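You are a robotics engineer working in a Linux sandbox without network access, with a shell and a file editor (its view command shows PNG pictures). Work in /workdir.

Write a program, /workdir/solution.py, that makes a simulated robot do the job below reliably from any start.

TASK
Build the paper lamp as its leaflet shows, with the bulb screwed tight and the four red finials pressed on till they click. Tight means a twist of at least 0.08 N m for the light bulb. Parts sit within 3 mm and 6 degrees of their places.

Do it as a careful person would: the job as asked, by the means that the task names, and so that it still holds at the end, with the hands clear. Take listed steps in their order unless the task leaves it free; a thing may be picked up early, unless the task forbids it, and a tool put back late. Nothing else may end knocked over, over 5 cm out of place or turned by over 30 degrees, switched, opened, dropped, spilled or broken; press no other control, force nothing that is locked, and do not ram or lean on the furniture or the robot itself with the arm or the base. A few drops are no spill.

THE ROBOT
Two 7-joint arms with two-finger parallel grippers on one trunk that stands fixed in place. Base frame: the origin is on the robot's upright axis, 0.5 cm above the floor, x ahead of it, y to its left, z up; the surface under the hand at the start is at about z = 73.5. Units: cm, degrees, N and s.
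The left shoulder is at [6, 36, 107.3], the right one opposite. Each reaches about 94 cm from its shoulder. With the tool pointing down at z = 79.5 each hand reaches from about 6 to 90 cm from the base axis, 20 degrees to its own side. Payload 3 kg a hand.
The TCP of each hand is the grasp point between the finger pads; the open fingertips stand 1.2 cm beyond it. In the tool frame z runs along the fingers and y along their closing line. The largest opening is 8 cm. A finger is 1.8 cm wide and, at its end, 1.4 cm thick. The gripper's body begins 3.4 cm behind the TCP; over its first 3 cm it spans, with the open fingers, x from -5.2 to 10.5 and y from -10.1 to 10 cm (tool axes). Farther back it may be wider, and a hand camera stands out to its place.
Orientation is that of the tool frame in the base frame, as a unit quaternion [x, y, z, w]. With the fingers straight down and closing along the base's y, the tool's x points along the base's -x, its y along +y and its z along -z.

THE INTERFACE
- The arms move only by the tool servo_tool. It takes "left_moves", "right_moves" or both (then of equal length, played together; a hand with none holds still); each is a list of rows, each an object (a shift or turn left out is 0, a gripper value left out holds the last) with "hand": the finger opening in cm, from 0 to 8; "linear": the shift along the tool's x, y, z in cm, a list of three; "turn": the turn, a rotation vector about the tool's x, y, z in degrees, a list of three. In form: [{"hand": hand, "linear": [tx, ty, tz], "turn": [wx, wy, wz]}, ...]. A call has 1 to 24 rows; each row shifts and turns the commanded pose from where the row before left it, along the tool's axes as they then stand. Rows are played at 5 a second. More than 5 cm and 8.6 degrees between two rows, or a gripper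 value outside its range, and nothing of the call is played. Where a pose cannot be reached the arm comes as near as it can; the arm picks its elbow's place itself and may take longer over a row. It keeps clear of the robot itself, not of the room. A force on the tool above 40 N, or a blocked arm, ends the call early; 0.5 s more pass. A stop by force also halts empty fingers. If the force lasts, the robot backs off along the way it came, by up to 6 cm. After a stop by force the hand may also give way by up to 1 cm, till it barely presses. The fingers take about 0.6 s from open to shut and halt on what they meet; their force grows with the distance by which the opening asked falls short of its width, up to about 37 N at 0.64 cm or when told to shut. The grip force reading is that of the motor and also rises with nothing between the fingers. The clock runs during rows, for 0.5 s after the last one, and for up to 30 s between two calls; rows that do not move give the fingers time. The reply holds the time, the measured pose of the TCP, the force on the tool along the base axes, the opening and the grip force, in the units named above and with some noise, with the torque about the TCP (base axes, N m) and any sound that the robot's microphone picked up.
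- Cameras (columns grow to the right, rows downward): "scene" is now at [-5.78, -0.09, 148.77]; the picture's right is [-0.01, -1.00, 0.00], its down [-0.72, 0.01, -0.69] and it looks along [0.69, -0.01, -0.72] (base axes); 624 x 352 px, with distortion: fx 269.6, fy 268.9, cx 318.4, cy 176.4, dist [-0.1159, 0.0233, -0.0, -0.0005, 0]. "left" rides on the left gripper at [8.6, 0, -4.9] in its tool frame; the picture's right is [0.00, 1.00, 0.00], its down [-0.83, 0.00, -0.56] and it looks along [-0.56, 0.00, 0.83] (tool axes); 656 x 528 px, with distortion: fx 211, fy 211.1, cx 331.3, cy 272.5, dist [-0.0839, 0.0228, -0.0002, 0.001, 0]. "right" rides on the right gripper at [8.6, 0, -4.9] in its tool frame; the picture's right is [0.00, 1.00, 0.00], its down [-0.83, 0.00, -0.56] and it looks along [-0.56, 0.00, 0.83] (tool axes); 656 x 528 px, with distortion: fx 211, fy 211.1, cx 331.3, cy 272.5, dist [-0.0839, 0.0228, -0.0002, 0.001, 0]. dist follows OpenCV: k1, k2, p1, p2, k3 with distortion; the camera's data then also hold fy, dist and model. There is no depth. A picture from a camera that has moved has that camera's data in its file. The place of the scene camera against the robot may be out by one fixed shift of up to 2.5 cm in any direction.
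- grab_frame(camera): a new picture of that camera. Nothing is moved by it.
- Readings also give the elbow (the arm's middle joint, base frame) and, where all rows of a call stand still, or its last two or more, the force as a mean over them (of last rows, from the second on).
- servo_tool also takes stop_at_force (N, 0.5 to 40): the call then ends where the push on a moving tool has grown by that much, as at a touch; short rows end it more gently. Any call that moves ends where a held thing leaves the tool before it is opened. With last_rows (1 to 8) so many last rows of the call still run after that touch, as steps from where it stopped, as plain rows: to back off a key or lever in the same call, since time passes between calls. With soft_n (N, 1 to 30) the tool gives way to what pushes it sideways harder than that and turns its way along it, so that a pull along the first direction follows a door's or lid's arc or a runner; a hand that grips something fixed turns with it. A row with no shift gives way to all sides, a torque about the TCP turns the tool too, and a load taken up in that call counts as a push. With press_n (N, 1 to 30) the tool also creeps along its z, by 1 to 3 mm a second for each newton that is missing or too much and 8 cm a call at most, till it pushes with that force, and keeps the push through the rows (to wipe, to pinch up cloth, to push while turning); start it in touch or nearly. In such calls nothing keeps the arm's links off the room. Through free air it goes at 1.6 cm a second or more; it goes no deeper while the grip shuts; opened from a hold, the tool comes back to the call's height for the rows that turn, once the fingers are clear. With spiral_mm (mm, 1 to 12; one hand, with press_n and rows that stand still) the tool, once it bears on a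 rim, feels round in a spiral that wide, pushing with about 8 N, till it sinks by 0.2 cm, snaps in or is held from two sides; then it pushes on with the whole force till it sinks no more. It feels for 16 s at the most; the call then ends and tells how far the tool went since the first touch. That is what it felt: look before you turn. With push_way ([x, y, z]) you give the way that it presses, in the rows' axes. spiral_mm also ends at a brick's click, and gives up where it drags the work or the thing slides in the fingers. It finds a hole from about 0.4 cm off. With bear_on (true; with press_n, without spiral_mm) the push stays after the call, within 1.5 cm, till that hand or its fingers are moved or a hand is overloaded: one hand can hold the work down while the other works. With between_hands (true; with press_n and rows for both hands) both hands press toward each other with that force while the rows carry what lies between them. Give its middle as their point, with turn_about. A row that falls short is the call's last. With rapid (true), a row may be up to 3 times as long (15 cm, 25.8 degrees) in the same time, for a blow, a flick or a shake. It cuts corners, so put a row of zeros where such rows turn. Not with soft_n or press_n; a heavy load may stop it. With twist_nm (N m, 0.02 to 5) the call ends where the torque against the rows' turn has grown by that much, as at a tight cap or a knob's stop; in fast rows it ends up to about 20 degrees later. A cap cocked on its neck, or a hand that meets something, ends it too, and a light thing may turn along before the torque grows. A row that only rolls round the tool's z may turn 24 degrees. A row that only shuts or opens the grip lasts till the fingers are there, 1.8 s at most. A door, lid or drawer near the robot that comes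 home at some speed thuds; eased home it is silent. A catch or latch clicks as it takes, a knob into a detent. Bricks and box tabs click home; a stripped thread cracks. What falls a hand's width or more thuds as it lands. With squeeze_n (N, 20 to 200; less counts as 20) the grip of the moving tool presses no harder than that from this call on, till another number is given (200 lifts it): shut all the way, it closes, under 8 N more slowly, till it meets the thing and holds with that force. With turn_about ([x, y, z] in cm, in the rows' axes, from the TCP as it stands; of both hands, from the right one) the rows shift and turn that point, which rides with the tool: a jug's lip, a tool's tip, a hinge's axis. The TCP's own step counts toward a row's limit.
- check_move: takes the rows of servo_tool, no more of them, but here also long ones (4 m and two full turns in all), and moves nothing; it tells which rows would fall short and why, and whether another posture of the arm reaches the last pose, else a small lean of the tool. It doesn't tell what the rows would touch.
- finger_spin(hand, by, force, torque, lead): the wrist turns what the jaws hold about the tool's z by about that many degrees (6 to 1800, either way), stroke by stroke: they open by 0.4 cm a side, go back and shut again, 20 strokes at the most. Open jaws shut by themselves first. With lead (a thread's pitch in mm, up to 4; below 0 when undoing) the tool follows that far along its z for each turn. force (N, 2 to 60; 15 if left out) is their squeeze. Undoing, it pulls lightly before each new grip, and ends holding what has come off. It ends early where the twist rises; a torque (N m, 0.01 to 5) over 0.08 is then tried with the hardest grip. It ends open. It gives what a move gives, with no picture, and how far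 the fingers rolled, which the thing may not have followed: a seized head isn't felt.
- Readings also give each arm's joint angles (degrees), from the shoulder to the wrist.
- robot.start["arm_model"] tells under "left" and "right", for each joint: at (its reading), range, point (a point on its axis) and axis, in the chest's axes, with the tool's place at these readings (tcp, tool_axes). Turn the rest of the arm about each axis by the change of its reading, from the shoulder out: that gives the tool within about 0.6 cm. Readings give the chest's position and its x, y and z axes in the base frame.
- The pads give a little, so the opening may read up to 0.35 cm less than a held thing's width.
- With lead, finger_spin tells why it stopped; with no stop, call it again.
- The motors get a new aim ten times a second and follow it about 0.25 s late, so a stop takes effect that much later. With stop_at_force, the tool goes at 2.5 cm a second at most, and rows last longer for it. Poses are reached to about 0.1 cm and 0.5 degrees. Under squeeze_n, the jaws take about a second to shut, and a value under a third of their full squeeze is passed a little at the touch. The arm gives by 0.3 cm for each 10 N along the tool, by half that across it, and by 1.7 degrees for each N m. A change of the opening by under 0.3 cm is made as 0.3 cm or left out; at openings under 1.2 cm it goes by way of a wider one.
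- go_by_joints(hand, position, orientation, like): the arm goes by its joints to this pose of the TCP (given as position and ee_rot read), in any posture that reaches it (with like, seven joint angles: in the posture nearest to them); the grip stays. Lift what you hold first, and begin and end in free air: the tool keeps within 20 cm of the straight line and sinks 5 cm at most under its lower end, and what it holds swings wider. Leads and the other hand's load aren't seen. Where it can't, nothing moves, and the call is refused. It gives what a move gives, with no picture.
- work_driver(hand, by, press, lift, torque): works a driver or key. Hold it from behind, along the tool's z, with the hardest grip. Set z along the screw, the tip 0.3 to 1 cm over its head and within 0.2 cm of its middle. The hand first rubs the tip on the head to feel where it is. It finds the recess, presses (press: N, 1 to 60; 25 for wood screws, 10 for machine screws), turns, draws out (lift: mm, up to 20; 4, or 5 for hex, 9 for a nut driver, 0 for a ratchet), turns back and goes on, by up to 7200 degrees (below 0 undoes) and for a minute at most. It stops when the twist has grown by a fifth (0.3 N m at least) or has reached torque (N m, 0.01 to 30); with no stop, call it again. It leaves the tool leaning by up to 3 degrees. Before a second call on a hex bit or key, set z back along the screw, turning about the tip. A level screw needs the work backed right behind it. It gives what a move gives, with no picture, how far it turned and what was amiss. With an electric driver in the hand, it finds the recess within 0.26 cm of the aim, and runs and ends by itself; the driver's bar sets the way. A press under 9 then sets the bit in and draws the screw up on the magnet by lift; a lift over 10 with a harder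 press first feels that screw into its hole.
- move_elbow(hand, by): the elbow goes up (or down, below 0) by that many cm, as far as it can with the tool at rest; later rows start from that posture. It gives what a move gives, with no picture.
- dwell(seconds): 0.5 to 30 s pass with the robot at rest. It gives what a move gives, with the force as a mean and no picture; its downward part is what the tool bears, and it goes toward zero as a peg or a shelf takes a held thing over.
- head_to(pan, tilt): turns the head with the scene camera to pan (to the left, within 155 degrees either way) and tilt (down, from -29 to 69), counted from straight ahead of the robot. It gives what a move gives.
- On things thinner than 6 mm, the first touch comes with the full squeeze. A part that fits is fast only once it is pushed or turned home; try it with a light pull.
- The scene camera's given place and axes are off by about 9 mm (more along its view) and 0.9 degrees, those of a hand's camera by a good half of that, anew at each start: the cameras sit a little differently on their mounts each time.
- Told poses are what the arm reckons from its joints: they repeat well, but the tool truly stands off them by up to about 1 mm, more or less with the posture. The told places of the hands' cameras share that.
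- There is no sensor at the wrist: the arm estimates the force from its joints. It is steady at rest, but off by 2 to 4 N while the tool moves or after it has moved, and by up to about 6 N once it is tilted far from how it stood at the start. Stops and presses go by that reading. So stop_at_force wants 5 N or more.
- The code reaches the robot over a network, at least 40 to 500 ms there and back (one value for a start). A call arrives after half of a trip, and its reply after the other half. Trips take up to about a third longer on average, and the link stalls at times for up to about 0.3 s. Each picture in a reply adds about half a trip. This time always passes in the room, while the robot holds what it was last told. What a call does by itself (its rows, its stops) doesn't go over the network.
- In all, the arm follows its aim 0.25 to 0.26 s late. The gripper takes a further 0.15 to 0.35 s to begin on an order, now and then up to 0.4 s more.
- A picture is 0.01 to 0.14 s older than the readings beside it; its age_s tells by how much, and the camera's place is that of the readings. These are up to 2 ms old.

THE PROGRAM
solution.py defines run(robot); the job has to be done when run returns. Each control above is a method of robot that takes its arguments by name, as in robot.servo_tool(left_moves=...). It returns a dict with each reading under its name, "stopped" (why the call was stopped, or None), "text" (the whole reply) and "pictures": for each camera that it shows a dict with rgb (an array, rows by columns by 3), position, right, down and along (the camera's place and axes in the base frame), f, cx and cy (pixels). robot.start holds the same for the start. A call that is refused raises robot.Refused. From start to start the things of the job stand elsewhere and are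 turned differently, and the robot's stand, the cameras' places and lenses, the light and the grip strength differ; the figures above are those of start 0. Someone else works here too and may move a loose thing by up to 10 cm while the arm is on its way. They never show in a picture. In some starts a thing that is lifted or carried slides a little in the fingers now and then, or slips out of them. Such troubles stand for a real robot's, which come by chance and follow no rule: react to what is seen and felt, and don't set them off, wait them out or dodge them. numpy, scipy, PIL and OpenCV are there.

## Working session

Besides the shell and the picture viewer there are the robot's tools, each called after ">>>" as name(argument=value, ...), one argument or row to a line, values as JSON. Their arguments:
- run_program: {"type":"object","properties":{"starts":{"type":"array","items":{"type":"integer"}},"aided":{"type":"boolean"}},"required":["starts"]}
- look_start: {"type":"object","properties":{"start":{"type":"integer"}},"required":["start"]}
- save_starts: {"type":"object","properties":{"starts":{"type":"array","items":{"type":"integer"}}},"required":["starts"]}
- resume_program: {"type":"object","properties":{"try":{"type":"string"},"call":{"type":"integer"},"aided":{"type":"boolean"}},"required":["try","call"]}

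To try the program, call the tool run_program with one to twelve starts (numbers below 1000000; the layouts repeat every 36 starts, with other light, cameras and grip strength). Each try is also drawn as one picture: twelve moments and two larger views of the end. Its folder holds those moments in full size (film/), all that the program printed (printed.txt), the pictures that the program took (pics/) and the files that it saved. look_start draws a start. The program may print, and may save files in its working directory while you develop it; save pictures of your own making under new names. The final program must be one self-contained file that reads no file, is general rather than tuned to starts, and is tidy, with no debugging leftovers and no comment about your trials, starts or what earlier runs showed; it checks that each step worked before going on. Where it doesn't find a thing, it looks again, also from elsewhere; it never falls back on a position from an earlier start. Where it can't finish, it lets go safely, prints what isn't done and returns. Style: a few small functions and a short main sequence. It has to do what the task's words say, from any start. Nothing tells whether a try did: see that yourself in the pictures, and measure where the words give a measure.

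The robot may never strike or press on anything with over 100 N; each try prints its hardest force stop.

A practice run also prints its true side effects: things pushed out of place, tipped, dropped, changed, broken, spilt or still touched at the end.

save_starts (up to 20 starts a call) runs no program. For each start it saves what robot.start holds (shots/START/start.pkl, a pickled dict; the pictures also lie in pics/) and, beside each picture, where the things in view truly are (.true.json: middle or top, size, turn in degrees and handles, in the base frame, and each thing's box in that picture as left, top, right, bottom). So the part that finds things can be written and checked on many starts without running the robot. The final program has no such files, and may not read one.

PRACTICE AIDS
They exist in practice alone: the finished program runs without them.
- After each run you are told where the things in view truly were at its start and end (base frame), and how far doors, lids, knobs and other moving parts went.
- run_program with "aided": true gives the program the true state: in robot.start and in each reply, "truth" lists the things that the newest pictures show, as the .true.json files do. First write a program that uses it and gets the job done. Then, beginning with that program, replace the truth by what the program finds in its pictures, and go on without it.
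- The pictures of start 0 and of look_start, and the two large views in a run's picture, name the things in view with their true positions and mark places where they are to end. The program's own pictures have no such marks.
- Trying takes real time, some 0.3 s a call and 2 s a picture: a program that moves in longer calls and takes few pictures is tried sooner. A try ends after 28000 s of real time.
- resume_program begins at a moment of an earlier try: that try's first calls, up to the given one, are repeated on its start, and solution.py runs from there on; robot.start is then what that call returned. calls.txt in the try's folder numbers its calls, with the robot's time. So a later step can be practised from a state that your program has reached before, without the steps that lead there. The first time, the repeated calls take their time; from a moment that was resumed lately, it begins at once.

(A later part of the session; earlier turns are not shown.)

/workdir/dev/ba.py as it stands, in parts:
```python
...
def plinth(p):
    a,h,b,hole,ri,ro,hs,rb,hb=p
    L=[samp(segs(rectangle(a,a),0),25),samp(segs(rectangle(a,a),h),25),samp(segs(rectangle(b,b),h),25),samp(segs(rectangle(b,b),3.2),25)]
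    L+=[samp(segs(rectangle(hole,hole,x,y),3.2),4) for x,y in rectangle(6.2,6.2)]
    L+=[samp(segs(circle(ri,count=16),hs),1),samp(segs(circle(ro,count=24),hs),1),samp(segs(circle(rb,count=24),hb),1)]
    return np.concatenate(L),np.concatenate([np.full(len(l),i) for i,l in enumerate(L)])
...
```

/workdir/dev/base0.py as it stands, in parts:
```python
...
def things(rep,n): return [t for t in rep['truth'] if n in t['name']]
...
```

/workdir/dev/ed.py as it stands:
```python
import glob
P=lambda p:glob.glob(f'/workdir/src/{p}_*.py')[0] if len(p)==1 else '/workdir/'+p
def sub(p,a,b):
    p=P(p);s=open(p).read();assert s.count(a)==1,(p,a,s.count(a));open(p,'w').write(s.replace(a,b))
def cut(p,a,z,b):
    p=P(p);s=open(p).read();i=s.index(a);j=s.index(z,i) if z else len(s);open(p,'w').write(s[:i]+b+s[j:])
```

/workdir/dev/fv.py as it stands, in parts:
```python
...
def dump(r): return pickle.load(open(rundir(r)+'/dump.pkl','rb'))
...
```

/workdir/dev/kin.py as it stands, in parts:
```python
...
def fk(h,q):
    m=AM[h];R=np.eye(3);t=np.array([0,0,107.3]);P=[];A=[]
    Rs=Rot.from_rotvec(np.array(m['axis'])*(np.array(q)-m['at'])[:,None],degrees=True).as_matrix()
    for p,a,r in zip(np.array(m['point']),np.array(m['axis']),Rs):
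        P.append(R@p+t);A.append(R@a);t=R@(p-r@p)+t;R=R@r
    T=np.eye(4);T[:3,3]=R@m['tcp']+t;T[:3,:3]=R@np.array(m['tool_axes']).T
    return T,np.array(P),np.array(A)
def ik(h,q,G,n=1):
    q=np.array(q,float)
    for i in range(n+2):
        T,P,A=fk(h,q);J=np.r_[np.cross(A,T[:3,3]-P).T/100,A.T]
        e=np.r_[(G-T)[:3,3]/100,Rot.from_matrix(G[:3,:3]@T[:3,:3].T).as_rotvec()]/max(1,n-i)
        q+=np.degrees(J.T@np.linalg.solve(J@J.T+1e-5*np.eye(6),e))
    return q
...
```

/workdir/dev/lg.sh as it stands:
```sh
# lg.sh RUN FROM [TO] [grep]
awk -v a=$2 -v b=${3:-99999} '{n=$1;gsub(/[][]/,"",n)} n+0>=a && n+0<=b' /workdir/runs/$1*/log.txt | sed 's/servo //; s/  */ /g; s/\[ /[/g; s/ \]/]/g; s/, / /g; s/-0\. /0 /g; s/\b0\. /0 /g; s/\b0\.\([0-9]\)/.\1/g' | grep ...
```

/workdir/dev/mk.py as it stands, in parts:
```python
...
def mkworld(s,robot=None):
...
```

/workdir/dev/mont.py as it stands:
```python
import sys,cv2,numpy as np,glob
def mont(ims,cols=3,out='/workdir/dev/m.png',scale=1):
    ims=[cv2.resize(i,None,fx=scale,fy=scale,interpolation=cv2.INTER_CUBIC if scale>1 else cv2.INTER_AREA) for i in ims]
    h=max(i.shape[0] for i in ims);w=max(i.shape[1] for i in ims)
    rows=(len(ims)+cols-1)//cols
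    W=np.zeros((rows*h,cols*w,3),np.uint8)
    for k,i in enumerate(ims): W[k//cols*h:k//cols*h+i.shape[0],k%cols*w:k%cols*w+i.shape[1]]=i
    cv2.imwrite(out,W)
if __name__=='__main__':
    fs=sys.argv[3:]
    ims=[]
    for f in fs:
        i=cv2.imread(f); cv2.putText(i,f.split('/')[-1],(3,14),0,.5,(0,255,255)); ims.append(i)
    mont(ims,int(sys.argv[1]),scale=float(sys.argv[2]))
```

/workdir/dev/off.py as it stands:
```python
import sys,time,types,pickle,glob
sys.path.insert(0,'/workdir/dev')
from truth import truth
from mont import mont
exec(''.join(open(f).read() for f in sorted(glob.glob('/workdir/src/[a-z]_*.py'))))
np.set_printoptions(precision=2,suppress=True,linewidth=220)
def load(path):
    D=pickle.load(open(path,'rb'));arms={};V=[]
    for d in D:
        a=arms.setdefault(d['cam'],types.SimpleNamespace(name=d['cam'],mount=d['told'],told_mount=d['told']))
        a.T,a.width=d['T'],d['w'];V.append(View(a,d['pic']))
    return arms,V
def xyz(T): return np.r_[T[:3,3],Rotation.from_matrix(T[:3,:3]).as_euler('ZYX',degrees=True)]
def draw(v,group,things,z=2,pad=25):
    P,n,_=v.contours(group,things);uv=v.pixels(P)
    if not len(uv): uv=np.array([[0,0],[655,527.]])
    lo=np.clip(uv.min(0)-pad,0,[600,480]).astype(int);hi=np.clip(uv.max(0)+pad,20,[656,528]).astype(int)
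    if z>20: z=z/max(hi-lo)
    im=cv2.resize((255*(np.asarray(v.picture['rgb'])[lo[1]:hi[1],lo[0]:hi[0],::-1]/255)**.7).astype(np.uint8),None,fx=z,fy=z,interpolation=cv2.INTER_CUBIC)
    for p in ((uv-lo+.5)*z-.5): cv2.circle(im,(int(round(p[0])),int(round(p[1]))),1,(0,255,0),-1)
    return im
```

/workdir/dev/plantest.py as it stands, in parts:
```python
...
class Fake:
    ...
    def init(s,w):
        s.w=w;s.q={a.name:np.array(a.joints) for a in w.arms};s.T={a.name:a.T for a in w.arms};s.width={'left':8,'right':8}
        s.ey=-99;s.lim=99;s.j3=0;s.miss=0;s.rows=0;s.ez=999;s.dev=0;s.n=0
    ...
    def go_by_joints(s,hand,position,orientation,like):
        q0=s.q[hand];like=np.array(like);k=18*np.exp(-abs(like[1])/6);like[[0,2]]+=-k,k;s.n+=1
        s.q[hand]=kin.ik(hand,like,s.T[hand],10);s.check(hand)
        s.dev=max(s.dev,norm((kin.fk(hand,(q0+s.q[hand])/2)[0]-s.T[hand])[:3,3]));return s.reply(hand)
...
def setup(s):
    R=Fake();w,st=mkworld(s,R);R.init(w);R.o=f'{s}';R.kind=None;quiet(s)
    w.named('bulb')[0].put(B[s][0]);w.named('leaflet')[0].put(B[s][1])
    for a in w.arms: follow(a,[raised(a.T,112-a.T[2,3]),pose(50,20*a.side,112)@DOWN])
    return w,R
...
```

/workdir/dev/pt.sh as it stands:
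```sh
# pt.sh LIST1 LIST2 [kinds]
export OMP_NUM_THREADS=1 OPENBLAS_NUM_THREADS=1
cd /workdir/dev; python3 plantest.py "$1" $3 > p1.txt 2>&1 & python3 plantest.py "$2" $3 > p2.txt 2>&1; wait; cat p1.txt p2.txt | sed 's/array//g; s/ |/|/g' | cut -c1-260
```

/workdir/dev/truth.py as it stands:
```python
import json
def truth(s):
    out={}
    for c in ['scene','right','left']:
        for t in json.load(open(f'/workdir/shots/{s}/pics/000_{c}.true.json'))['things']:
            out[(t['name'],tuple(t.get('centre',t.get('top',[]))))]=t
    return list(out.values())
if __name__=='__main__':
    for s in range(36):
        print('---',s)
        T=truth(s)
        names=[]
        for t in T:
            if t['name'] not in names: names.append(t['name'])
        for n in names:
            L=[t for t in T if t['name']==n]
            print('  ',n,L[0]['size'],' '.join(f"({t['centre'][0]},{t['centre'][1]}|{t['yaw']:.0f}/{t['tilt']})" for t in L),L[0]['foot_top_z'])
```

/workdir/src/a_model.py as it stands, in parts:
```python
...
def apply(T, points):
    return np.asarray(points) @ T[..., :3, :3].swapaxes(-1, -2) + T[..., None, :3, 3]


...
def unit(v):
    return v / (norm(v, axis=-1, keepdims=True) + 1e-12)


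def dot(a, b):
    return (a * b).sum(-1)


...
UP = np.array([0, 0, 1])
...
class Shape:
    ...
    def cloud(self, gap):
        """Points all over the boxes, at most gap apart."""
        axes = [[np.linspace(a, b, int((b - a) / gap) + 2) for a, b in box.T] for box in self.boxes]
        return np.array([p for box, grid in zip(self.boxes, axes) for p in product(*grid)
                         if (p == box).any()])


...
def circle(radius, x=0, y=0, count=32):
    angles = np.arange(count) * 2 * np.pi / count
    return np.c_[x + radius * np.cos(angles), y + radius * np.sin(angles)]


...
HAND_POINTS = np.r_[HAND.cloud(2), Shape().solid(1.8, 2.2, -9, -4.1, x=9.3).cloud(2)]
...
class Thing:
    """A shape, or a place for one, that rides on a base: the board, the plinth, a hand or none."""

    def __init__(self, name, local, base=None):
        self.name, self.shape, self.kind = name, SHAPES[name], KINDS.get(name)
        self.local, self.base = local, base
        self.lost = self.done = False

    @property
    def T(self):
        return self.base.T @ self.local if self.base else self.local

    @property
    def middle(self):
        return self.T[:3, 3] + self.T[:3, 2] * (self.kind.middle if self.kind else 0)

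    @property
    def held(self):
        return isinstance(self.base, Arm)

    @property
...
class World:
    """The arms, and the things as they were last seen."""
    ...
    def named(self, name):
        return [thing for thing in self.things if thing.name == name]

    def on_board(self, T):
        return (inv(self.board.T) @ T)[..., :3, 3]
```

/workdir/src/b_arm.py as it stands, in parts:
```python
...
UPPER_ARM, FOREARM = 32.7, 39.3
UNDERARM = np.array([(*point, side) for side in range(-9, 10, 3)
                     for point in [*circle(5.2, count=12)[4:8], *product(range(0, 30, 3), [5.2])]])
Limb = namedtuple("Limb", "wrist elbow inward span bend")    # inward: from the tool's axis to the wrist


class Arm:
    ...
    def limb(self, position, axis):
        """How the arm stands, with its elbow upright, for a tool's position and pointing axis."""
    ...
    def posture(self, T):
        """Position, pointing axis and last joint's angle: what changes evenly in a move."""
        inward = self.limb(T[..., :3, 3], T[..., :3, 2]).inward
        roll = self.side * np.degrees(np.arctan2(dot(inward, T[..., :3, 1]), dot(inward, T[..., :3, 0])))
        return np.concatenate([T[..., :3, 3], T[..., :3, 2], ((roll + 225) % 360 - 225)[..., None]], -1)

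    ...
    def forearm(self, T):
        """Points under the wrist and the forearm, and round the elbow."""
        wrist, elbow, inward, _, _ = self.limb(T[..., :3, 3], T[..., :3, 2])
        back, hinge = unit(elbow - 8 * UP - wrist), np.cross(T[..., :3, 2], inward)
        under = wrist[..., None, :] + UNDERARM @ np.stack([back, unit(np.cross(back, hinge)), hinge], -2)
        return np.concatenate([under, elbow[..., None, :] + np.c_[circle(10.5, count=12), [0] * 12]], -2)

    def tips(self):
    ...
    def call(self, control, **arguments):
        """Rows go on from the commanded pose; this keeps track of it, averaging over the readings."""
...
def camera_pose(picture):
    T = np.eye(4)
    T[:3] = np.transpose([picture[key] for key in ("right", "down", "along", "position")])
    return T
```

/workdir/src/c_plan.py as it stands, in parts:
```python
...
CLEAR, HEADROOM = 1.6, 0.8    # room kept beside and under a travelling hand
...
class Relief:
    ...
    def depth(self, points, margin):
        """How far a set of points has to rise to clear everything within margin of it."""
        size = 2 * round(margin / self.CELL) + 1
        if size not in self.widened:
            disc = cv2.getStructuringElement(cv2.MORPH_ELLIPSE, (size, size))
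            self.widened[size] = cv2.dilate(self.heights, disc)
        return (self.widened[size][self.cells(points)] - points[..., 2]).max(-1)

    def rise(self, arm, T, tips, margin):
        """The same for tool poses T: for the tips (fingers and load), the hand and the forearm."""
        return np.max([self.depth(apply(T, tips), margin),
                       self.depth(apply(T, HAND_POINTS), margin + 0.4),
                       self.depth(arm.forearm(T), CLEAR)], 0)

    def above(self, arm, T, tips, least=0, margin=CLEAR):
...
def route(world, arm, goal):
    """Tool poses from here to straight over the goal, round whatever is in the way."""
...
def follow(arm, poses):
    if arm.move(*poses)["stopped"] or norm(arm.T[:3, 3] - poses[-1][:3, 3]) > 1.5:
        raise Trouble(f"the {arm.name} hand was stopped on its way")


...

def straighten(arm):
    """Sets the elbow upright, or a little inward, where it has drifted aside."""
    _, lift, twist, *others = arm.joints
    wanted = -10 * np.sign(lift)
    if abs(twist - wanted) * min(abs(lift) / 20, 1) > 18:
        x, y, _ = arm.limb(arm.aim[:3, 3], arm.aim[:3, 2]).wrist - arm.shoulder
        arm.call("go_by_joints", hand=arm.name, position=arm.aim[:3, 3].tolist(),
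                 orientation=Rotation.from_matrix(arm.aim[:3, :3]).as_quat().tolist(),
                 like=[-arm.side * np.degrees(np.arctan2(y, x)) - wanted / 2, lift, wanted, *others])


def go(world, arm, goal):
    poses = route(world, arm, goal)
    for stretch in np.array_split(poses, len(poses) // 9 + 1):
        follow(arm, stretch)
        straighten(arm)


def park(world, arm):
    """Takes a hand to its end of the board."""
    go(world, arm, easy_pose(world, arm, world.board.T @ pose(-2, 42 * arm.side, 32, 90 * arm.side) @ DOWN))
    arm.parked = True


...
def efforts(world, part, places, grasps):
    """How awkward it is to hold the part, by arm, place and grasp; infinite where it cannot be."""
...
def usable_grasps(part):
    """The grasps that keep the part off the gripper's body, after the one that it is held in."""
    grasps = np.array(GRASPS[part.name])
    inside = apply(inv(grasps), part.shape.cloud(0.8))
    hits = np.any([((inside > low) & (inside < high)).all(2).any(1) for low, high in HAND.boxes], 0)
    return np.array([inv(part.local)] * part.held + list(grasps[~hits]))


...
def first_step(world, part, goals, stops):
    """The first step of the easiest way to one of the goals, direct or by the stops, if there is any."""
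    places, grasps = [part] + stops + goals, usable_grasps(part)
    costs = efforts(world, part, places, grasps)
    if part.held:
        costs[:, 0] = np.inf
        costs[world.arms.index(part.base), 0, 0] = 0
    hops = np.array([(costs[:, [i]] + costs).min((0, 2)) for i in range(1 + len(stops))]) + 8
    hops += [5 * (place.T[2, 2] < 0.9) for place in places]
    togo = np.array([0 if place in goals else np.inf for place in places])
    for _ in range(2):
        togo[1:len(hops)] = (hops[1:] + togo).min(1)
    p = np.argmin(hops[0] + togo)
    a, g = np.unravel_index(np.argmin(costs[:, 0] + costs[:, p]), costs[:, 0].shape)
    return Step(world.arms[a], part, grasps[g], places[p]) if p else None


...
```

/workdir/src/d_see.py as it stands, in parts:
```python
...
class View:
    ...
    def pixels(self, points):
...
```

View /workdir/runs/028_start16/film.png

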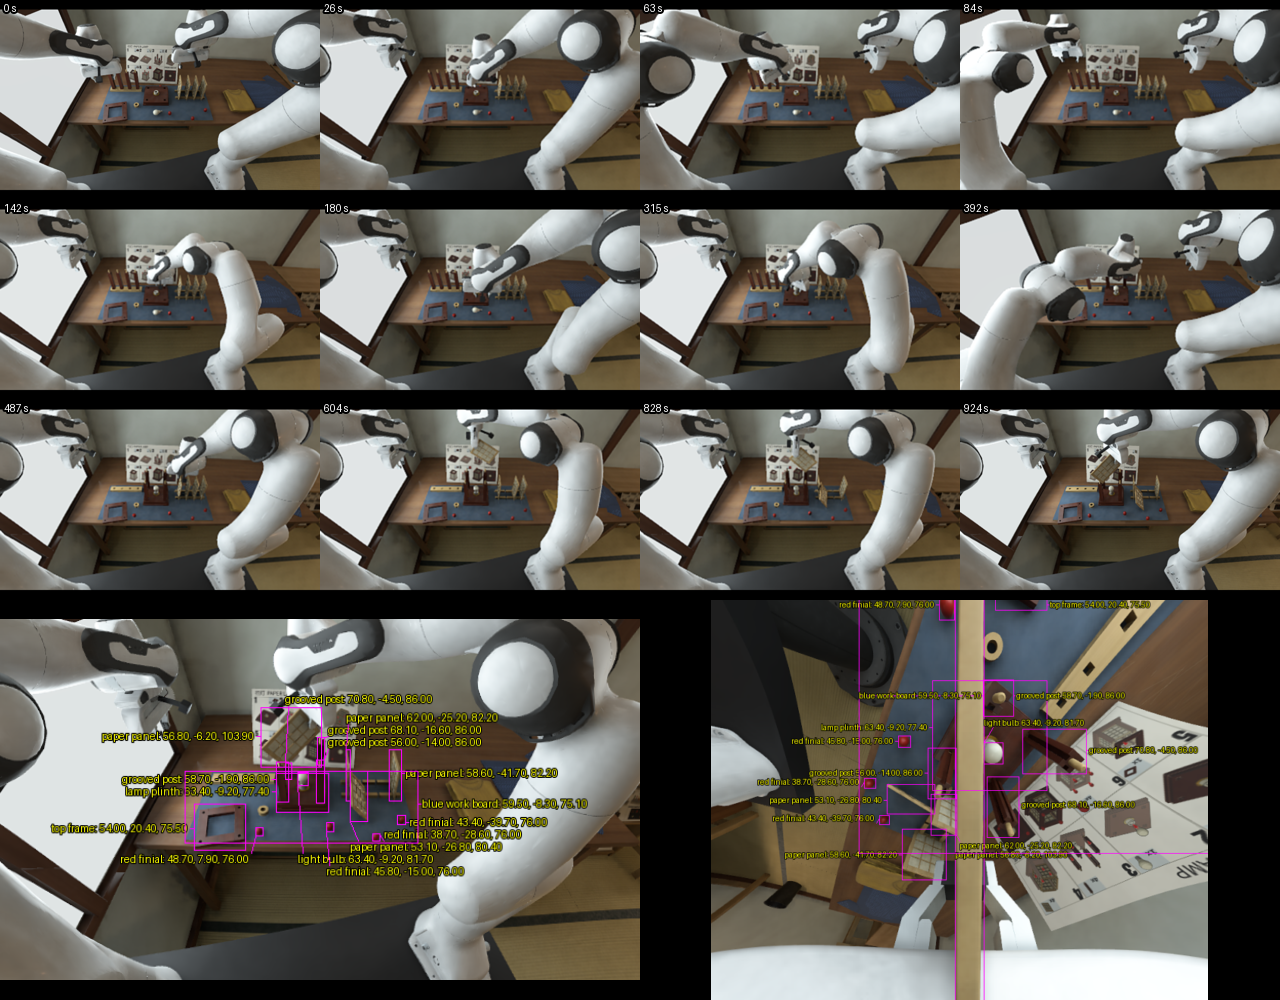

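```bash
cd /workdir && cat > dev/tr.py <<'E'
"""tr.py RUN name [from to]: truth over time, changes only"""
from fv import *
F,S=dump(sys.argv[1]);last=None
a,b=map(int,(sys.argv[3:]or[0,99999]))
for k in sorted(k[1] for k in S if isinstance(k,tuple)):
    if not a<=k<=b:continue
    T=[t for t in S[('truth',k)] if sys.argv[2] in t['name']]
    for t in T:
        c=np.array(t['centre'])
        last=last or []
        if all(norm(c-l)>.25 for l in last):last.append(c);print(k,c,{x:y for x,y in t.items() if x not in('name','centre','box','boxes','handles')})
E
cd dev; python3 tr.py 028_start16 board; python3 tr.py 028_start16 panel 240 290;python3 tr.py 028_start16 panel 390 460; cd ..; sh dev/lg.sh 028_start16 390 400; sh dev/lg.sh 028_start16 437 458
```

```text
2 [ 58.9 -11.6  75.1] {'size': [76.0, 34.0, 2.5], 'yaw': -102.0, 'tilt': 0, 'foot_top_z': [73.9, 76.4]}
565 [59.5 -8.3 75.1] {'size': [76.0, 34.0, 2.5], 'yaw': -102.0, 'tilt': 0, 'foot_top_z': [73.9, 76.4]}
240 [ 61.1 -29.3  82.2] {'size': [10.9, 0.6, 14.9], 'yaw': 168.0, 'tilt': 2, 'foot_top_z': [74.8, 89.7]}
240 [ 60.  -34.8  82.2] {'size': [10.9, 0.6, 14.9], 'yaw': 168.0, 'tilt': 2, 'foot_top_z': [74.8, 89.7]}
240 [ 58.8 -40.2  82.2] {'size': [10.9, 0.6, 14.9], 'yaw': 168.0, 'tilt': 2, 'foot_top_z': [74.8, 89.7]}
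240 [ 57.6 -45.7  82.2] {'size': [10.9, 0.6, 14.9], 'yaw': 168.0, 'tilt': 2, 'foot_top_z': [74.8, 89.7]}
270 [ 60.  -34.7  84.8] {'size': [10.9, 0.6, 14.9], 'yaw': 168.0, 'tilt': 2, 'foot_top_z': [77.3, 92.3]}
275 [ 61.3 -29.   82.2] {'size': [10.9, 0.6, 14.9], 'yaw': 168.0, 'tilt': 0, 'foot_top_z': [74.8, 89.7]}
275 [ 65.1 -17.5 105. ] {'size': [10.9, 0.6, 14.9], 'yaw': -103.0, 'tilt': 40, 'foot_top_z': [95.8, 114.2]}
277 [ 70.9 -18.8 105.1] {'size': [10.9, 0.6, 14.9], 'yaw': -102.0, 'tilt': 40, 'foot_top_z': [95.9, 114.3]}
279 [ 68.  -18.1 105.4] {'size': [10.9, 0.6, 14.9], 'yaw': -102.0, 'tilt': 40, 'foot_top_z': [96.2, 114.6]}
284 [ 65.  -18.1 105.4] {'size': [10.9, 0.6, 14.9], 'yaw': -102.0, 'tilt': 46, 'foot_top_z': [96.3, 114.5]}
286 [ 70.8 -19.3 105.5] {'size': [10.9, 0.6, 14.9], 'yaw': -102.0, 'tilt': 46, 'foot_top_z': [96.4, 114.6]}
288 [ 67.9 -18.7 105.8] {'size': [10.9, 0.6, 14.9], 'yaw': -102.0, 'tilt': 46, 'foot_top_z': [96.7, 114.9]}
392 [ 61.3 -29.   82.2] {'size': [10.9, 0.6, 14.9], 'yaw': 168.0, 'tilt': 0, 'foot_top_z': [74.8, 89.7]}
392 [ 67.7 -18.9 103.7] {'size': [10.9, 0.6, 14.9], 'yaw': -101.0, 'tilt': 57, 'foot_top_z': [95.1, 112.4]}
392 [ 58.7 -40.3  82.2] {'size': [10.9, 0.6, 14.9], 'yaw': 168.0, 'tilt': 2, 'foot_top_z': [74.8, 89.7]}
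392 [ 57.6 -45.7  82.2] {'size': [10.9, 0.6, 14.9], 'yaw': 168.0, 'tilt': 2, 'foot_top_z': [74.8, 89.7]}
398 [ 61.2 -28.7  82.2] {'size': [10.9, 0.6, 14.9], 'yaw': 168.0, 'tilt': 4, 'foot_top_z': [74.8, 89.7]}
398 [ 55.9 -30.9  81. ] {'size': [10.9, 0.6, 14.9], 'yaw': -107.0, 'tilt': 80, 'foot_top_z': [74.8, 87.2]}
446 [ 58.8 -40.3  84.8] {'size': [10.9, 0.6, 14.9], 'yaw': 168.0, 'tilt': 3, 'foot_top_z': [77.4, 92.3]}
451 [ 55.1 -30.6  80.7] {'size': [10.9, 0.6, 14.9], 'yaw': -95.0, 'tilt': 81, 'foot_top_z': [74.8, 86.6]}
451 [ 65.8 -14.  103.5] {'size': [10.9, 0.6, 14.9], 'yaw': -102.0, 'tilt': 7, 'foot_top_z': [95.5, 111.6]}
453 [ 71.7 -15.4 103.5] {'size': [10.9, 0.6, 14.9], 'yaw': -103.0, 'tilt': 7, 'foot_top_z': [95.4, 111.5]}
455 [ 68.8 -14.6 103.9] {'size': [10.9, 0.6, 14.9], 'yaw': -102.0, 'tilt': 7, 'foot_top_z': [95.8, 111.9]}
[390] r t663 24 8 [69.11 -13.57 106.26] F [1.3 .1 1.1] w .61 j3 6.8 row 4 (right): F as was aske gap14.46
[391] r t664 2 [68.93 -13.52 108.11] F [.7 -.7 .6] w .61 j3 7.3 
[392] fit#169 panel held 1 .24 [0 -.04 -.1 -.26 -.1 -.01]
[392] fit#170 panel held 1 .35 [.1 -.03 -1.26 -.07 3.72 1.26]
[393] r t668 12 [58.64 -23.06 101.95] F [1.0 .5 -.5] w .61 j3 3.0 
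[394] r t671 11 [59.91 -33.42 90.67] F [-2.3 24.2 13.1] w 1.04 j3 -2.3 
[395] r t673 1 [60.02 -32.82 91.04] F [.4 3.6 3.1] w 2.2 j3 -1.6 
[395] TROUBLE the panel is not in the right hand ['follow' 'move' 'play' 'call' 'check_load']
[396] r t674 4 [55.71 -33.79 93.94] F [1.3 .4 -.1] w 2.15 j3 -2.6 
[396] TROUBLE the right hand was stopped on its way ['search' 'overlook' 'travel' 'go' 'follow']
[397] r t675 3 [55.75 -32.11 94.82] F [1.1 .2 -1.0] w 2.15 j3 -1.6 
[399] r t678 7 [57.69 -32.57 94.8] F [.2 .2 .8] w 2.15 j3 -3.0 
[400] r t679 6 [59.64 -32.95 94.84] F [.6 .8 1.2] w 2.15 j3 -5.4 
[437] fit#208 panel 10 .25 [.04 -.03 0 .32 0 -.19]
[437] fit#209 panel 10 .15 [.43 .02 -.02 .2 0 -1.45]
[437] fit#210 panel 10 .08 [-.08 -.03 -.01 -.14 0 -.12]
[437] fit#211 panel 10 .17 [-.24 -.03 -.01 .43 0 -.52]
[437] fit#212 panel 10 .34 [-.23 -.02 -.01 -.18 0 -.59]
[437] ===== pane@437r2/0 [6.02 -27.75 -.08] -> [10.38 .01 3.2] grasp [0 0 14.1 0 0 0.]
[438] r t760 1 [60.7 -48.96 94.87] F [.5 -.7 -.4] w 1.65 j3 7.0 
[439] r t761 5 [58.49 -40.56 91.77] F [1.7 .4 .5] w 1.65 j3 10.3 
[440] fit#213 panel 1 .79 [.24 .04 0 .19 0 .96]
[441] r t762 2 [58.68 -40.86 91.65] F [1.4 .1 .9] w 1.65 j3 10.4 
[442] fit#214 panel 1 .78 [.01 .04 -.01 .11 0 -.04]
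[443] r t765 10 7 [58.76 -40.66 88.8] F [.4 1.5 .0] w 1.65 j3 10.1 
[444] r t766 1 [58.76 -40.67 88.81] F [.5 1.1 .0] w .61 j3 10.1 
[445] r t768 2 [58.77 -40.65 91.38] F [1.0 1.5 .2] w .61 j3 10.3 
[446] fit#215 panel held 1 .79 [-.01 .04 -.01 .25 -.07 .01]
[447] r t771 11 [59.59 -26.98 105.88] F [.2 .1 .8] w .61 j3 18.4 
[448] r t773 8 [68.98 -13.94 110.39] F [.4 1.2 .0] w .61 j3 23.8 
[449] go_by r t774 0 [68.9 -13.88 110.47] F [1.1 1.3 -.7] w .61 j3 -3.6 
[450] r t776 5 [65.99 -13.22 110.1] F [1.8 -.2 .5] w .61 j3 -2.8 
[452] r t778 6 [71.85 -14.58 110.05] F [1.1 -.4 -.1] w .61 j3 -3.4 
[454] r t780 5 [68.95 -13.86 110.43] F [.4 .3 .7] w .61 j3 -2.8 
[455] fit#216 panel held 4 .55 [-.01 0 -.07 -.14 3.78 -.19]
[455] fit#217 plinth 4 .50 [.06 -.12 0 .25 0 0.]
[455] fit#218 plinth 4 .58 [-.02 .02 0 .05 0 0.]
[456] r t782 3 [68.95 -13.85 108.11] F [.2 2.3 7.9] w .61 j3 -2.2 
[457] r t786 17 5 [68.96 -13.85 106.43] F [2.3 4.7 6.6] w .61 j3 -2.0 gap16.06
[458] r t789 24 8 [68.98 -13.72 102.42] F [1.0 4.3 3.3] w .61 j3 -1.5 row 13 (right): F as was ask gap14.38
```

```bash
cd /workdir && cat dev/kin.py dev/mk.py; ls runs/028_start0 | grep -v jpg; sed -n '286,290p;306,308p' runs/028_start0/calls.txt | cut -c1-400; grep -m1 "^\[288\] servo" runs/028_start0/log.txt
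```

```text
import pickle,numpy as np
from scipy.spatial.transform import Rotation as Rot
AM=pickle.load(open('/workdir/shots/26/start.pkl','rb'))['arm_model']
def fk(h,q):
    m=AM[h];R=np.eye(3);t=np.array([0,0,107.3]);P=[];A=[]
    Rs=Rot.from_rotvec(np.array(m['axis'])*(np.array(q)-m['at'])[:,None],degrees=True).as_matrix()
    for p,a,r in zip(np.array(m['point']),np.array(m['axis']),Rs):
        P.append(R@p+t);A.append(R@a);t=R@(p-r@p)+t;R=R@r
    T=np.eye(4);T[:3,3]=R@m['tcp']+t;T[:3,:3]=R@np.array(m['tool_axes']).T
    return T,np.array(P),np.array(A)
def ik(h,q,G,n=1):
    q=np.array(q,float)
    for i in range(n+2):
        T,P,A=fk(h,q);J=np.r_[np.cross(A,T[:3,3]-P).T/100,A.T]
        e=np.r_[(G-T)[:3,3]/100,Rot.from_matrix(G[:3,:3]@T[:3,:3].T).as_rotvec()]/max(1,n-i)
        q+=np.degrees(J.T@np.linalg.solve(J@J.T+1e-5*np.eye(6),e))
    return q
if __name__=='__main__':
    np.set_printoptions(precision=0,suppress=True,linewidth=200)
    for q in([-123.1, 27.9, 131.3, 140.3, -24.6, 61.0, -45.2],[-127.8, 32.1, 135.5, 143.4, -25.7, 62.9, -31.2]):print(fk('left',q)[1][2:5].ravel())
    L=pickle.load(open('runs/014_start20/el.pkl','rb'))
    q=None
    for i,(h,t,c,T,qq,e,st) in enumerate(L):
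        if t=='m':q=ik(h,q,T,10)
        else:
            if q is not None:print(np.array(L[i-1][4]),q)
            q=qq
"""true worlds of all layouts, with the bulb's pose fitted to the start pictures"""
from off import *
def mkworld(s,robot=None):
    T=truth(s);N=lambda n:[t for t in T if n in t['name']]
    st=pickle.load(open(f'/workdir/shots/{s}/start.pkl','rb'))
    robot=robot or types.SimpleNamespace();robot.start=st
    w=World(robot)
    ps=sorted(N('post'),key=lambda t:t['centre'][1]);z=N('plinth')[0]['foot_top_z'][0]
    d=np.subtract(ps[3]['centre'],ps[0]['centre']);yaw=np.degrees(np.arctan2(-d[0],d[1]))
    w.board.put(pose(*ps[0]['centre'][:2],z,yaw)@pose(-11.5,-14.4))
    t=N('plinth')[0];w.plinth.put(pose(*t['centre'][:2],z,t['yaw']))
    w.things+=[Thing('leaflet',w.board.T@pose(21,0,TABLE,pitch=-63)),w.plinth]
    for p,a in zip(w.named('post'),(-90,0,0,-90)):p.local=p.local@pose(yaw=a)
    t=N('frame')[0];w.things.append(Thing('frame',pose(*t['centre'][:2],z,t['yaw'])))
    t=N('bulb')[0];w.things.append(Thing('bulb',pose(*t['centre'],0,t['tilt'])@pose(z=-3.3)));w.bt=t
    for t in N('finial'): w.things.append(Thing('finial',pose(*t['centre'][:2],t['foot_top_z'][0])))
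    return w,st
if __name__=='__main__':
    B={}
    for s in range(36):
        w,st=mkworld(s);b=w.named('bulb')[0];t=w.bt;R=[]
        V=[View(a,st['pictures'][a.name]) for a in w.arms]
        for v in V:
            fit(w,w.board,[v],(0,)*6,(0.4,0.4,0.6,0.5,0.5,0.5))
        l=w.named('leaflet')[0];sl=best_match(w,l,[w.board.T@pose(21,y,TABLE,pitch=-63) for y in range(-10,11,5)],V,(2,2.5,0,6,0,0))
        for a in range(0,360,20):
            b.put(pose(*t['centre'],a,t['tilt'])@pose(z=-3.3));r=match(w,b,V,(.1,.1,.03,8,0,0))
            R.append((r-norm(apply(b.T,[[0,0,3.3]])[0]-t['centre'])*.2,b.T))
        r,T=max(R,key=lambda x:x[0]);B[s]=(T,l.T);o=inv(w.board.T)@T
        print(f"{s}:{r:.2f}({o[0,3]:.0f},{o[1,3]:.0f},{np.degrees(np.arctan2(o[1,2],o[0,2])):.0f}) b{w.board.T[0,3]:.0f},{w.board.T[1,3]:.0f} n{len(w.named('finial'))}",end=' | ',flush=True)
    pickle.dump(B,open('bulbs.pkl','wb'))
calls.txt
dump.pkl
film
film.png
log.txt
pics
printed.txt
solution.py
286 623.4 s servo_tool
287 623.7 s grab_frame
288 625.2 s servo_tool
289 641.1 s servo_tool
290 642.5 s servo_tool
306 686.0 s servo_tool
307 689.1 s servo_tool
308 692.7 s servo_tool
[288] servo r t625 3  [86.26, -12.78, 83.07] F [-0.4, -1.2, -0.7] w 3.2 j3 -16.0 row 3 (right): the arm was b {'the right forearm leant on something, up to 39 N': '', 'hardest press of base, trunk or arm so far': '35 N', 'stops so far': 1} 
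```

```bash
cd /workdir/dev && cat > c1.py <<'E'
from fv import *
import kin
F,S=dump('028_start0')
def world(n):
    st=S[n];w=World.__new__(World);w.things=[Thing(a,b) for a,b,_,_ in st['things']]
    for t,(_,_,b,s) in zip(w.things,st['things']): t.base=None if b is None or isinstance(b,str) else w.things[b]
    w.board=w.things[0];return w
def solve(h,T,j3):
    q=np.array([0,20,j3,100,0,70,0.])
    for i in range(30):
        q=kin.ik(h,q,T,10 if i==0 else 1);q[0]-=(j3-q[2])*.5;q[2]=j3
    return kin.ik(h,q,T)
for fi,pos,j3,n in((123,[86.26,-12.78,83.07],-16,287),(124,[85.81,-12.97,82.71],-15.9,291),(124,[85.74,-13.1,84.76],-16.6,291),(125,[85.71,-13.06,85.05],4.2,298),(126,[86.99,-13.08,76.68],3.9,300)):
    T=F[fi]['views'][-1]['T'].copy();T[:3,3]=pos;q=solve('right',T,j3);_,P,A=kin.fk('right',q);w=world(n)
    pts=np.concatenate([apply(t.T,t.shape.cloud(.5)) for t in w.things if t.name in('post','panel')])
    wr=P[5]-A[5]*((P[5]-P[4])@A[5]);z=unit(A[4]*np.sign(A[4]@(wr-P[3])));y=A[5]*np.sign(A[5][1]);L=(pts-wr)@np.array([np.cross(y,z),y,z]).T
    print(q.round(),'wrist',wr,'z',z,'y',y)
    for lo,hi in((-20,-6),(-6,6),(6,20)):
        k=(L[:,1]>lo)&(L[:,1]<hi)&(L[:,2]<6)
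        if k.any():d=np.hypot(L[k,0],.5*(abs(L[k,1])-9).clip(0));print('   ',L[k][d.argmin()],pts[k][d.argmin()])
E
python3 c1.py
```

```text
[ 27.  62. -16.  67.  17.  28.   2.] wrist [ 69.75 -15.36  98.13] z [ 0.79  0.13 -0.6 ] y [-0.17  0.99 -0.02]
    [ 0.04 10.65  5.95] [72.63 -4.12 94.35]
[ 28.  62. -16.  69.  17.  27.   2.] wrist [ 69.29 -15.49  97.77] z [ 0.78  0.12 -0.62] y [-0.16  0.99 -0.01]
    [-0.91 10.72  5.81] [72.63 -4.12 94.77]
[ 28.  59. -17.  70.  17.  28.   1.] wrist [ 69.21 -15.56  99.81] z [ 0.79  0.12 -0.6 ] y [-0.15  0.99 -0.01]
    [ 4.57 10.25  5.8 ] [69.49 -5.21 92.59]
[ 13.  57.   4.  71. -14.  28. 197.] wrist [ 69.85 -17.97 100.23] z [ 0.75  0.25 -0.62] y [-0.4   0.91 -0.12]
    [ 2.94 13.38  5.99] [67.42 -5.36 92.59]
[ 13.  71.   4.  58. -15.  27. 198.] wrist [ 71.12 -17.89  91.88] z [ 0.74  0.24 -0.63] y [-0.4   0.91 -0.13]
    [  0.92 -14.06   5.85] [ 80.62 -29.56  89.38]
    [ 0.6  11.54 -4.48] [62.82 -8.72 92.69]
```

```bash
cd /workdir/dev && ls ../runs/028_start16/film; cat > c2.py <<'E'
from off import *
import kin
ims=[]
for s in (0,3,9,20):
    st=pickle.load(open(f'/workdir/shots/{s}/start.pkl','rb'));p=st['pictures']['scene']
    v=View.__new__(View);v.picture=p;v.tool=camera_pose(p);v.arm=types.SimpleNamespace(mount=np.eye(4))
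    im=cv2.resize(np.asarray(p['rgb'])[:170,:,::-1],None,fx=2,fy=2,interpolation=cv2.INTER_CUBIC)
    for h in('left','right'):
        _,P,A=kin.fk(h,st[h+'_joint angles']);wr=P[5]-A[5]*((P[5]-P[4])@A[5]);y=A[5]*np.sign(A[5][1])
        for k in(-13,-9,-5,0,5,9,13):
            u=(v.pixels((wr+k*y)[None])[0]*2).astype(int);cv2.circle(im,tuple(map(int,u)),3,(0,0,255) if k>0 else (255,0,0) if k else (0,200,0),-1)
    ims.append(im)
cv2.imwrite('m.png',np.vstack(ims[:3]))
E
python3 c2.py
```

```text
00_0s.png
01_26s.png
02_63s.png
03_84s.png
04_142s.png
05_180s.png
06_315s.png
07_392s.png
08_487s.png
09_604s.png
10_828s.png
11_924s.png
```

View /workdir/dev/m.png

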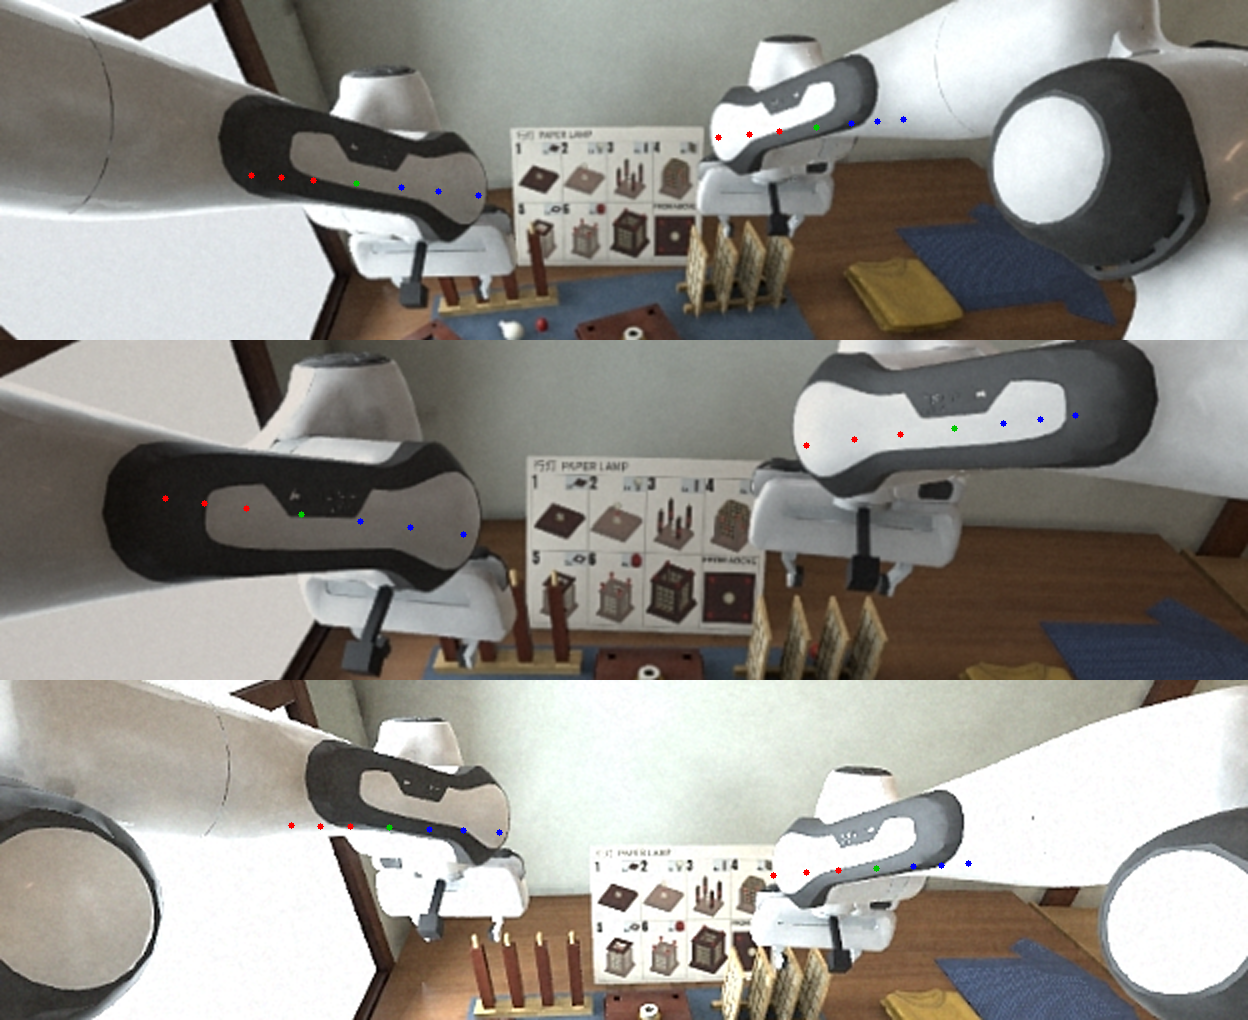

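```bash
cd /workdir/dev && cat > c3.py <<'E'
from plantest import *
w,R=setup(2)
rng=np.random.default_rng(1)
for a in w.arms:
  for i in range(5):
    q=np.array([rng.uniform(-30,30),rng.uniform(-20,60),0,rng.uniform(50,130),rng.uniform(-60,60),rng.uniform(30,100),rng.uniform(-200,110)])
    T,P,A=kin.fk(a.name,q);L=a.limb(T[:3,3],T[:3,2]);hinge=np.cross(T[:3,2],L.inward);n=unit(np.cross(UP,L.wrist-a.shoulder))
    j5=np.degrees(np.arctan2(dot(np.cross(n,hinge),unit(L.elbow-L.wrist)),dot(n,hinge)))*a.side
    print(a.name,q.round(),'j5',j5.round(),'roll',a.posture(T)[6].round(),'elbow',(L.elbow-P[3]).round(1),L.bend.round(2),L.span.round(1))
st=pickle.load(open('/workdir/shots/0/start.pkl','rb'));print(kin.fk('left',st['left_joint angles'])[1][3],st['left_elbow'])
for s in range(36):
    w,_=mkworld(s);print(s,xyz(w.board.T)[[0,1,3]].round(),w.on_board(w.plinth.T)[:2].round(),f"{norm(apply(w.named('panel')[3].T,[[0,0,14]])[0]-w.arms[1].shoulder):.0f}",f"{norm(apply(w.named('post')[3].T,[[0,0,15.7]])[0]-w.arms[0].shoulder):.0f}",end=' | ')
E
python3 c3.py | sed 's/\. / /g; s/  */ /g'
```

```text
left [ 1 56 0 62 54 52 -69.] j5 53.0 roll -68.0 elbow [-0 0.1 0.1] 0.57 68.6
left [ 20 13 0 94 -57 83 -33.] j5 -56.0 roll -34.0 elbow [-0 -0 0.1] 0.56 59.9
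left [-10 43 0 74 -6 39 -75.] j5 -5.0 roll -75.0 elbow [ 0 -0 0.1] 0.78 65.9
left [-18 1 0 110 -26 64 104.] j5 -26.0 roll 103.0 elbow [-0 -0 0.1] 0.88 53.9
left [ 28 38 0 93 -27 41 101.] j5 -26.0 roll 100.0 elbow [-0 -0 0.1] 0.73 60.2
right [ 1 -11 0 100 33 73 84.] j5 33.0 roll 85.0 elbow [-0 -0 0.] 0.84 57.9
right [-28 22 0 87 -53 75 64.] j5 -52.0 roll 63.0 elbow [-0 0 0.1] 0.63 62.3
right [ 6 1 0 117 1 66 33.] j5 1.0 roll 33.0 elbow [-0 0 0.] 0.98 50.9
right [-21 46 0 105 34 43 49.] j5 33.0 roll 50.0 elbow [-0 -0.1 0.1] 0.7 56.0
right [-19 -13 0 118 43 91 -54.] j5 43.0 roll -52.0 elbow [-0 0 0.] 0.7 50.3
[ 5.76 34.92 139.94] [5.81, 34.9, 139.88]
0 [72 3 8.] [-7 -2.] 79 75 | 1 [66 4 -0.] [4 0.] 68 73 | 2 [57 -9 -6.] [4 0.] 57 69 | 3 [67 12 8.] [4 0.] 76 71 | 4 [57 9 14.] [4 0.] 69 57 | 5 [65 5 10.] [-1 -1.] 73 67 | 6 [72 -7 0.] [-5 2.] 75 80 | 7 [64 6 9.] [ 3 -2.] 73 67 | 8 [ 60 -14 -14.] [4 0.] 56 77 | 9 [72 0 6.] [ 4 -0.] 77 75 | 10 [61 2 -4.] [ 4 -0.] 62 71 | 11 [63 -6 -1.] [1 3.] 66 72 | 12 [69 -6 -3.] [ 4 -0.] 69 78 | 13 [59 -5 3.] [ 4 -0.] 64 66 | 14 [65 8 9.] [4 1.] 74 68 | 15 [65 -1 1.] [4 0.] 68 72 | 16 [ 59 -12 -12.] [ 4 -0.] 56 75 | 17 [65 8 10.] [-0 -1.] 74 67 | 18 [63 9 5.] [5 2.] 69 68 | 19 [62 13 10.] [ 5 -3.] 72 65 | 20 [68 20 13.] [ 4 -0.] 82 71 | 21 [74 -5 1.] [-4 0.] 77 80 | 22 [45 2 6.] [4 0.] 53 50 | 23 [59 7 5.] [-4 -2.] 65 64 | 24 [ 71 -11 -1.] [4 0.] 74 81 | 25 [62 10 12.] [4 0.] 73 63 | 26 [57 0 0.] [-4 -2.] 60 64 | 27 [ 65 -5 -10.] [ 3 -1.] 63 79 | 28 [57 8 12.] [-11 -0.] 68 58 | 29 [61 -5 -5.] [-10 0.] 61 72 | 30 [66 7 6.] [ 4 -0.] 73 70 | 31 [ 57 -20 -14.] [ 4 -0.] 55 77 | 32 [59 5 -6.] [4 0.] 60 70 | 33 [ 56 -21 -14.] [5 2.] 54 76 | 34 [70 -8 -0.] [-4 2.] 73 79 | 35 [63 -0 -3.] [4 0.] 64 72 | 
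```

>>> save_starts(
  starts=[45,60,44,48],
)

```text
shots/45: start.pkl, pics/000_scene.true.json, pics/000_right.true.json, pics/000_left.true.json
shots/60: start.pkl, pics/000_scene.true.json, pics/000_right.true.json, pics/000_left.true.json
shots/44: start.pkl, pics/000_scene.true.json, pics/000_right.true.json, pics/000_left.true.json
shots/48: start.pkl, pics/000_scene.true.json, pics/000_right.true.json, pics/000_left.true.json
```

```bash
cd /workdir/dev && cat > c4.py <<'E'
from plantest import *
for s in (9,45,24,60,8,44,12,48):
    w,_=mkworld(s);print(s,xyz(w.board.T)[[0,1,2,3]].round(1),xyz(inv(w.board.T)@w.plinth.T)[[0,1,3]].round(),[w.on_board(t.T)[:2].round() for t in w.things if t.name in('finial','bulb','frame')])
E
python3 c4.py | sed 's/\. / /g; s/  */ /g; s/array//g'; cat p6.py
```

```text
9 [71.7 0.1 75.2 6.2] [ 4 -0 -90.] [([-1., 35.]), ([-15., -10.]), ([-15., -4.]), ([ 0., -36.]), ([-10., -38.]), ([ -3., -10.])]
45 [71.7 0.1 74.4 6.2] [ 4 -0 -90.] [([-1., 35.]), ([-15., -10.]), ([-15., -4.]), ([ 0., -36.]), ([-10., -38.]), ([ -3., -10.])]
24 [ 71.3 -11.3 74.6 -1.2] [ 4 0 -90.] [([-7., 33.]), ([-19., 3.]), ([-12., 8.]), ([ -3., -16.]), ([ 5., -35.]), ([ 4., -11.])]
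60 [ 71.3 -11.3 75.4 -1.2] [ 4 0 -90.] [([-7., 33.]), ([-19., 3.]), ([-12., 8.]), ([ -3., -16.]), ([ 5., -35.]), ([ 4., -11.])]
8 [ 59.5 -14.5 75 -13.7] [ 4 0 -90.] [([-10., 34.]), ([18., 27.]), ([-16., -0.]), ([-10., -7.]), ([ 14., -22.]), ([-16., -37.])]
44 [ 59.5 -14.4 74.8 -13.7] [ 4 -0 -90.] [([-10., 34.]), ([18., 27.]), ([-16., -0.]), ([-10., -7.]), ([ 14., -22.]), ([-16., -38.])]
12 [68.7 -6 75.8 -3.1] [ 4 -0 -90.] [([-8., 32.]), ([15., 32.]), ([ 9., -10.]), ([-14., -11.]), ([-14., 1.]), ([ -7., -37.])]
48 [68.7 -6 75.1 -3.1] [ 4 -0 -90.] [([-8., 32.]), ([15., 32.]), ([ 9., -10.]), ([-14., -11.]), ([-14., 1.]), ([ -7., -37.])]
from p4 import *
def top(w,sc=5):
    R=Relief(w);g=np.dstack(np.mgrid[40:-25:-1/sc,55:-55:-1/sc]);p=apply(w.board.T,np.dstack([g,0*g[...,0]]))
    h=R.heights[R.cells(p)]-w.board.T[2,3];return cv2.applyColorMap(np.uint8(np.clip((h+1)/22,0,1)**.5*255),cv2.COLORMAP_TURBO)
if __name__=='__main__':
  ims=[]
  for s,at in [(0,(13,-18)),(12,(9,-10)),(16,(14,-3)),(8,None),(26,None),(9,None)]:
    w,R=setup(s);ims.append(top(w,4));cv2.putText(ims[-1],f'{s} board x{w.board.T[0,3]:.0f} y{w.board.T[1,3]:.0f}',(3,14),0,.5,(255,255,255))
    if at:
        f=min(w.named('finial'),key=lambda t:norm(w.on_board(t.T)[:2]-at));print(s,f.T[:3,3],'tips hand arm ready reach');why(w,f,2)
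        w.things=[t for t in w.things if t.name!='panel'];print(' no panels');why(w,f,1)
  mont(ims,3)
```

```bash
cd /workdir/dev && cat > e1.py <<'E'
from ed import *
sub('b','''UNDERARM = np.array([(*point, side) for side in range(-9, 10, 3)
''','''UNDERARM = np.array([(*point, side) for side in np.linspace(-5.5, 12.5, 7)
''')
sub('b','''Limb = namedtuple("Limb", "wrist elbow inward span bend")    # inward: from the tool's axis to the wrist
''','''Limb = namedtuple("Limb", "wrist elbow inward span bend")    # inward: from the tool's axis to the wrist
''')
sub('b','''        back, hinge = unit(elbow - 8 * UP - wrist), np.cross(T[..., :3, 2], inward)
        under = wrist[..., None, :] + UNDERARM @ np.stack([back, unit(np.cross(back, hinge)), hinge], -2)
        return np.concatenate([under, elbow[..., None, :] + np.c_[circle(10.5, count=12), [0] * 12]], -2)
''','''        back, hinge = unit(elbow - 8 * UP - wrist), np.cross(T[..., :3, 2], inward)
        under = UNDERARM @ np.stack([back, unit(np.cross(back, hinge)), -self.side * hinge], -2)
        return wrist[..., None, :] + under, elbow[..., None, :] + np.c_[circle(10.5, count=12), [0] * 12]
''')
sub('b','''        """Points under the wrist and the forearm, and round the elbow."""''','''        """Points under the wrist and the forearm, and points round the elbow."""''')
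sub('c','''        return np.max([self.depth(apply(T, tips), margin),
                       self.depth(apply(T, HAND_POINTS), margin + 0.4),
                       self.depth(arm.forearm(T), CLEAR)], 0)
''','''        forearm, elbow = arm.forearm(T)
        return np.max([self.depth(apply(T, tips), margin), self.depth(apply(T, HAND_POINTS), margin + 0.4),
                       self.depth(forearm, 1.6 + 1.5 * margin), self.depth(elbow, CLEAR)], 0)
''')
cut('c','def straighten(arm):','def park(','''def straighten(arm):
    """Sets the elbow upright, as the plans have it, where it has drifted aside."""
    position, axis = arm.aim[:3, 3], arm.aim[:3, 2]
    wrist, elbow, inward, _, _ = arm.limb(position, axis)
    if norm(elbow - arm.reading[arm.name + "_elbow"]) > 1.2:
        level, hinge = unit(np.cross(UP, wrist - arm.shoulder)), np.cross(axis, inward)
        swing, twist = arm.side * np.degrees(np.arctan2(
            [level[0], np.cross(level, hinge) @ unit(elbow - wrist)], [level[1], level @ hinge]))
        _, lift, _, fold, _, bend, _ = arm.reading[arm.name + "_joint angles"]
        arm.call("go_by_joints", hand=arm.name, position=position.tolist(),
                 orientation=Rotation.from_matrix(arm.aim[:3, :3]).as_quat().tolist(),
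                 like=[swing, lift, 0, fold, twist, bend, arm.posture(arm.aim)[6]])


def go(world, arm, goal):
    poses = route(world, arm, goal)
    for stretch in np.array_split(poses, len(poses) // 8 + 1):
        follow(arm, stretch)
        straighten(arm)


''')
sub('b','''    @property
    def joints(self):
        return self.reading[self.name + "_joint angles"]

''','')
sub('c','''    places, grasps = [part] + stops + goals, usable_grasps(part)
    costs = efforts(world, part, places, grasps)
''','''    places, grasps = [part] + stops + goals, usable_grasps(part)
    first = grasps[:1] if part.held else grasps[efforts(world, part, [part], grasps).min((0, 1)) < np.inf]
    if not len(first):
        return None
    grasps = grasps if stops else first
    costs = efforts(world, part, places, grasps)
''')
sub('dev/plantest.py',"np.array(a.joints)","np.array(a.reading[a.name+'_joint angles'])")
sub('dev/plantest.py',"k=18*np.exp(-abs(like[1])/6);like[[0,2]]+=-k,k;","")
E
python3 e1.py; sh pt.sh "[0]" "[2]"
```

```text
0|bu l17/60|po l0 l0 l0 l0|pa r10 r10 r10 r10|fr l0|fi r5 l10 r0 FAIL(fi:al to its seat [([ 13., -18.])])|| ey45 j22 d0.7 n57 48s
2|bu l37/40|po l0 l10 l0 l0|pa r10 r0 r0 r0|fr l0|fi l0 r10 r0 r25|| ey41 j20 d0.3 n40 lim7:4 51s
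```

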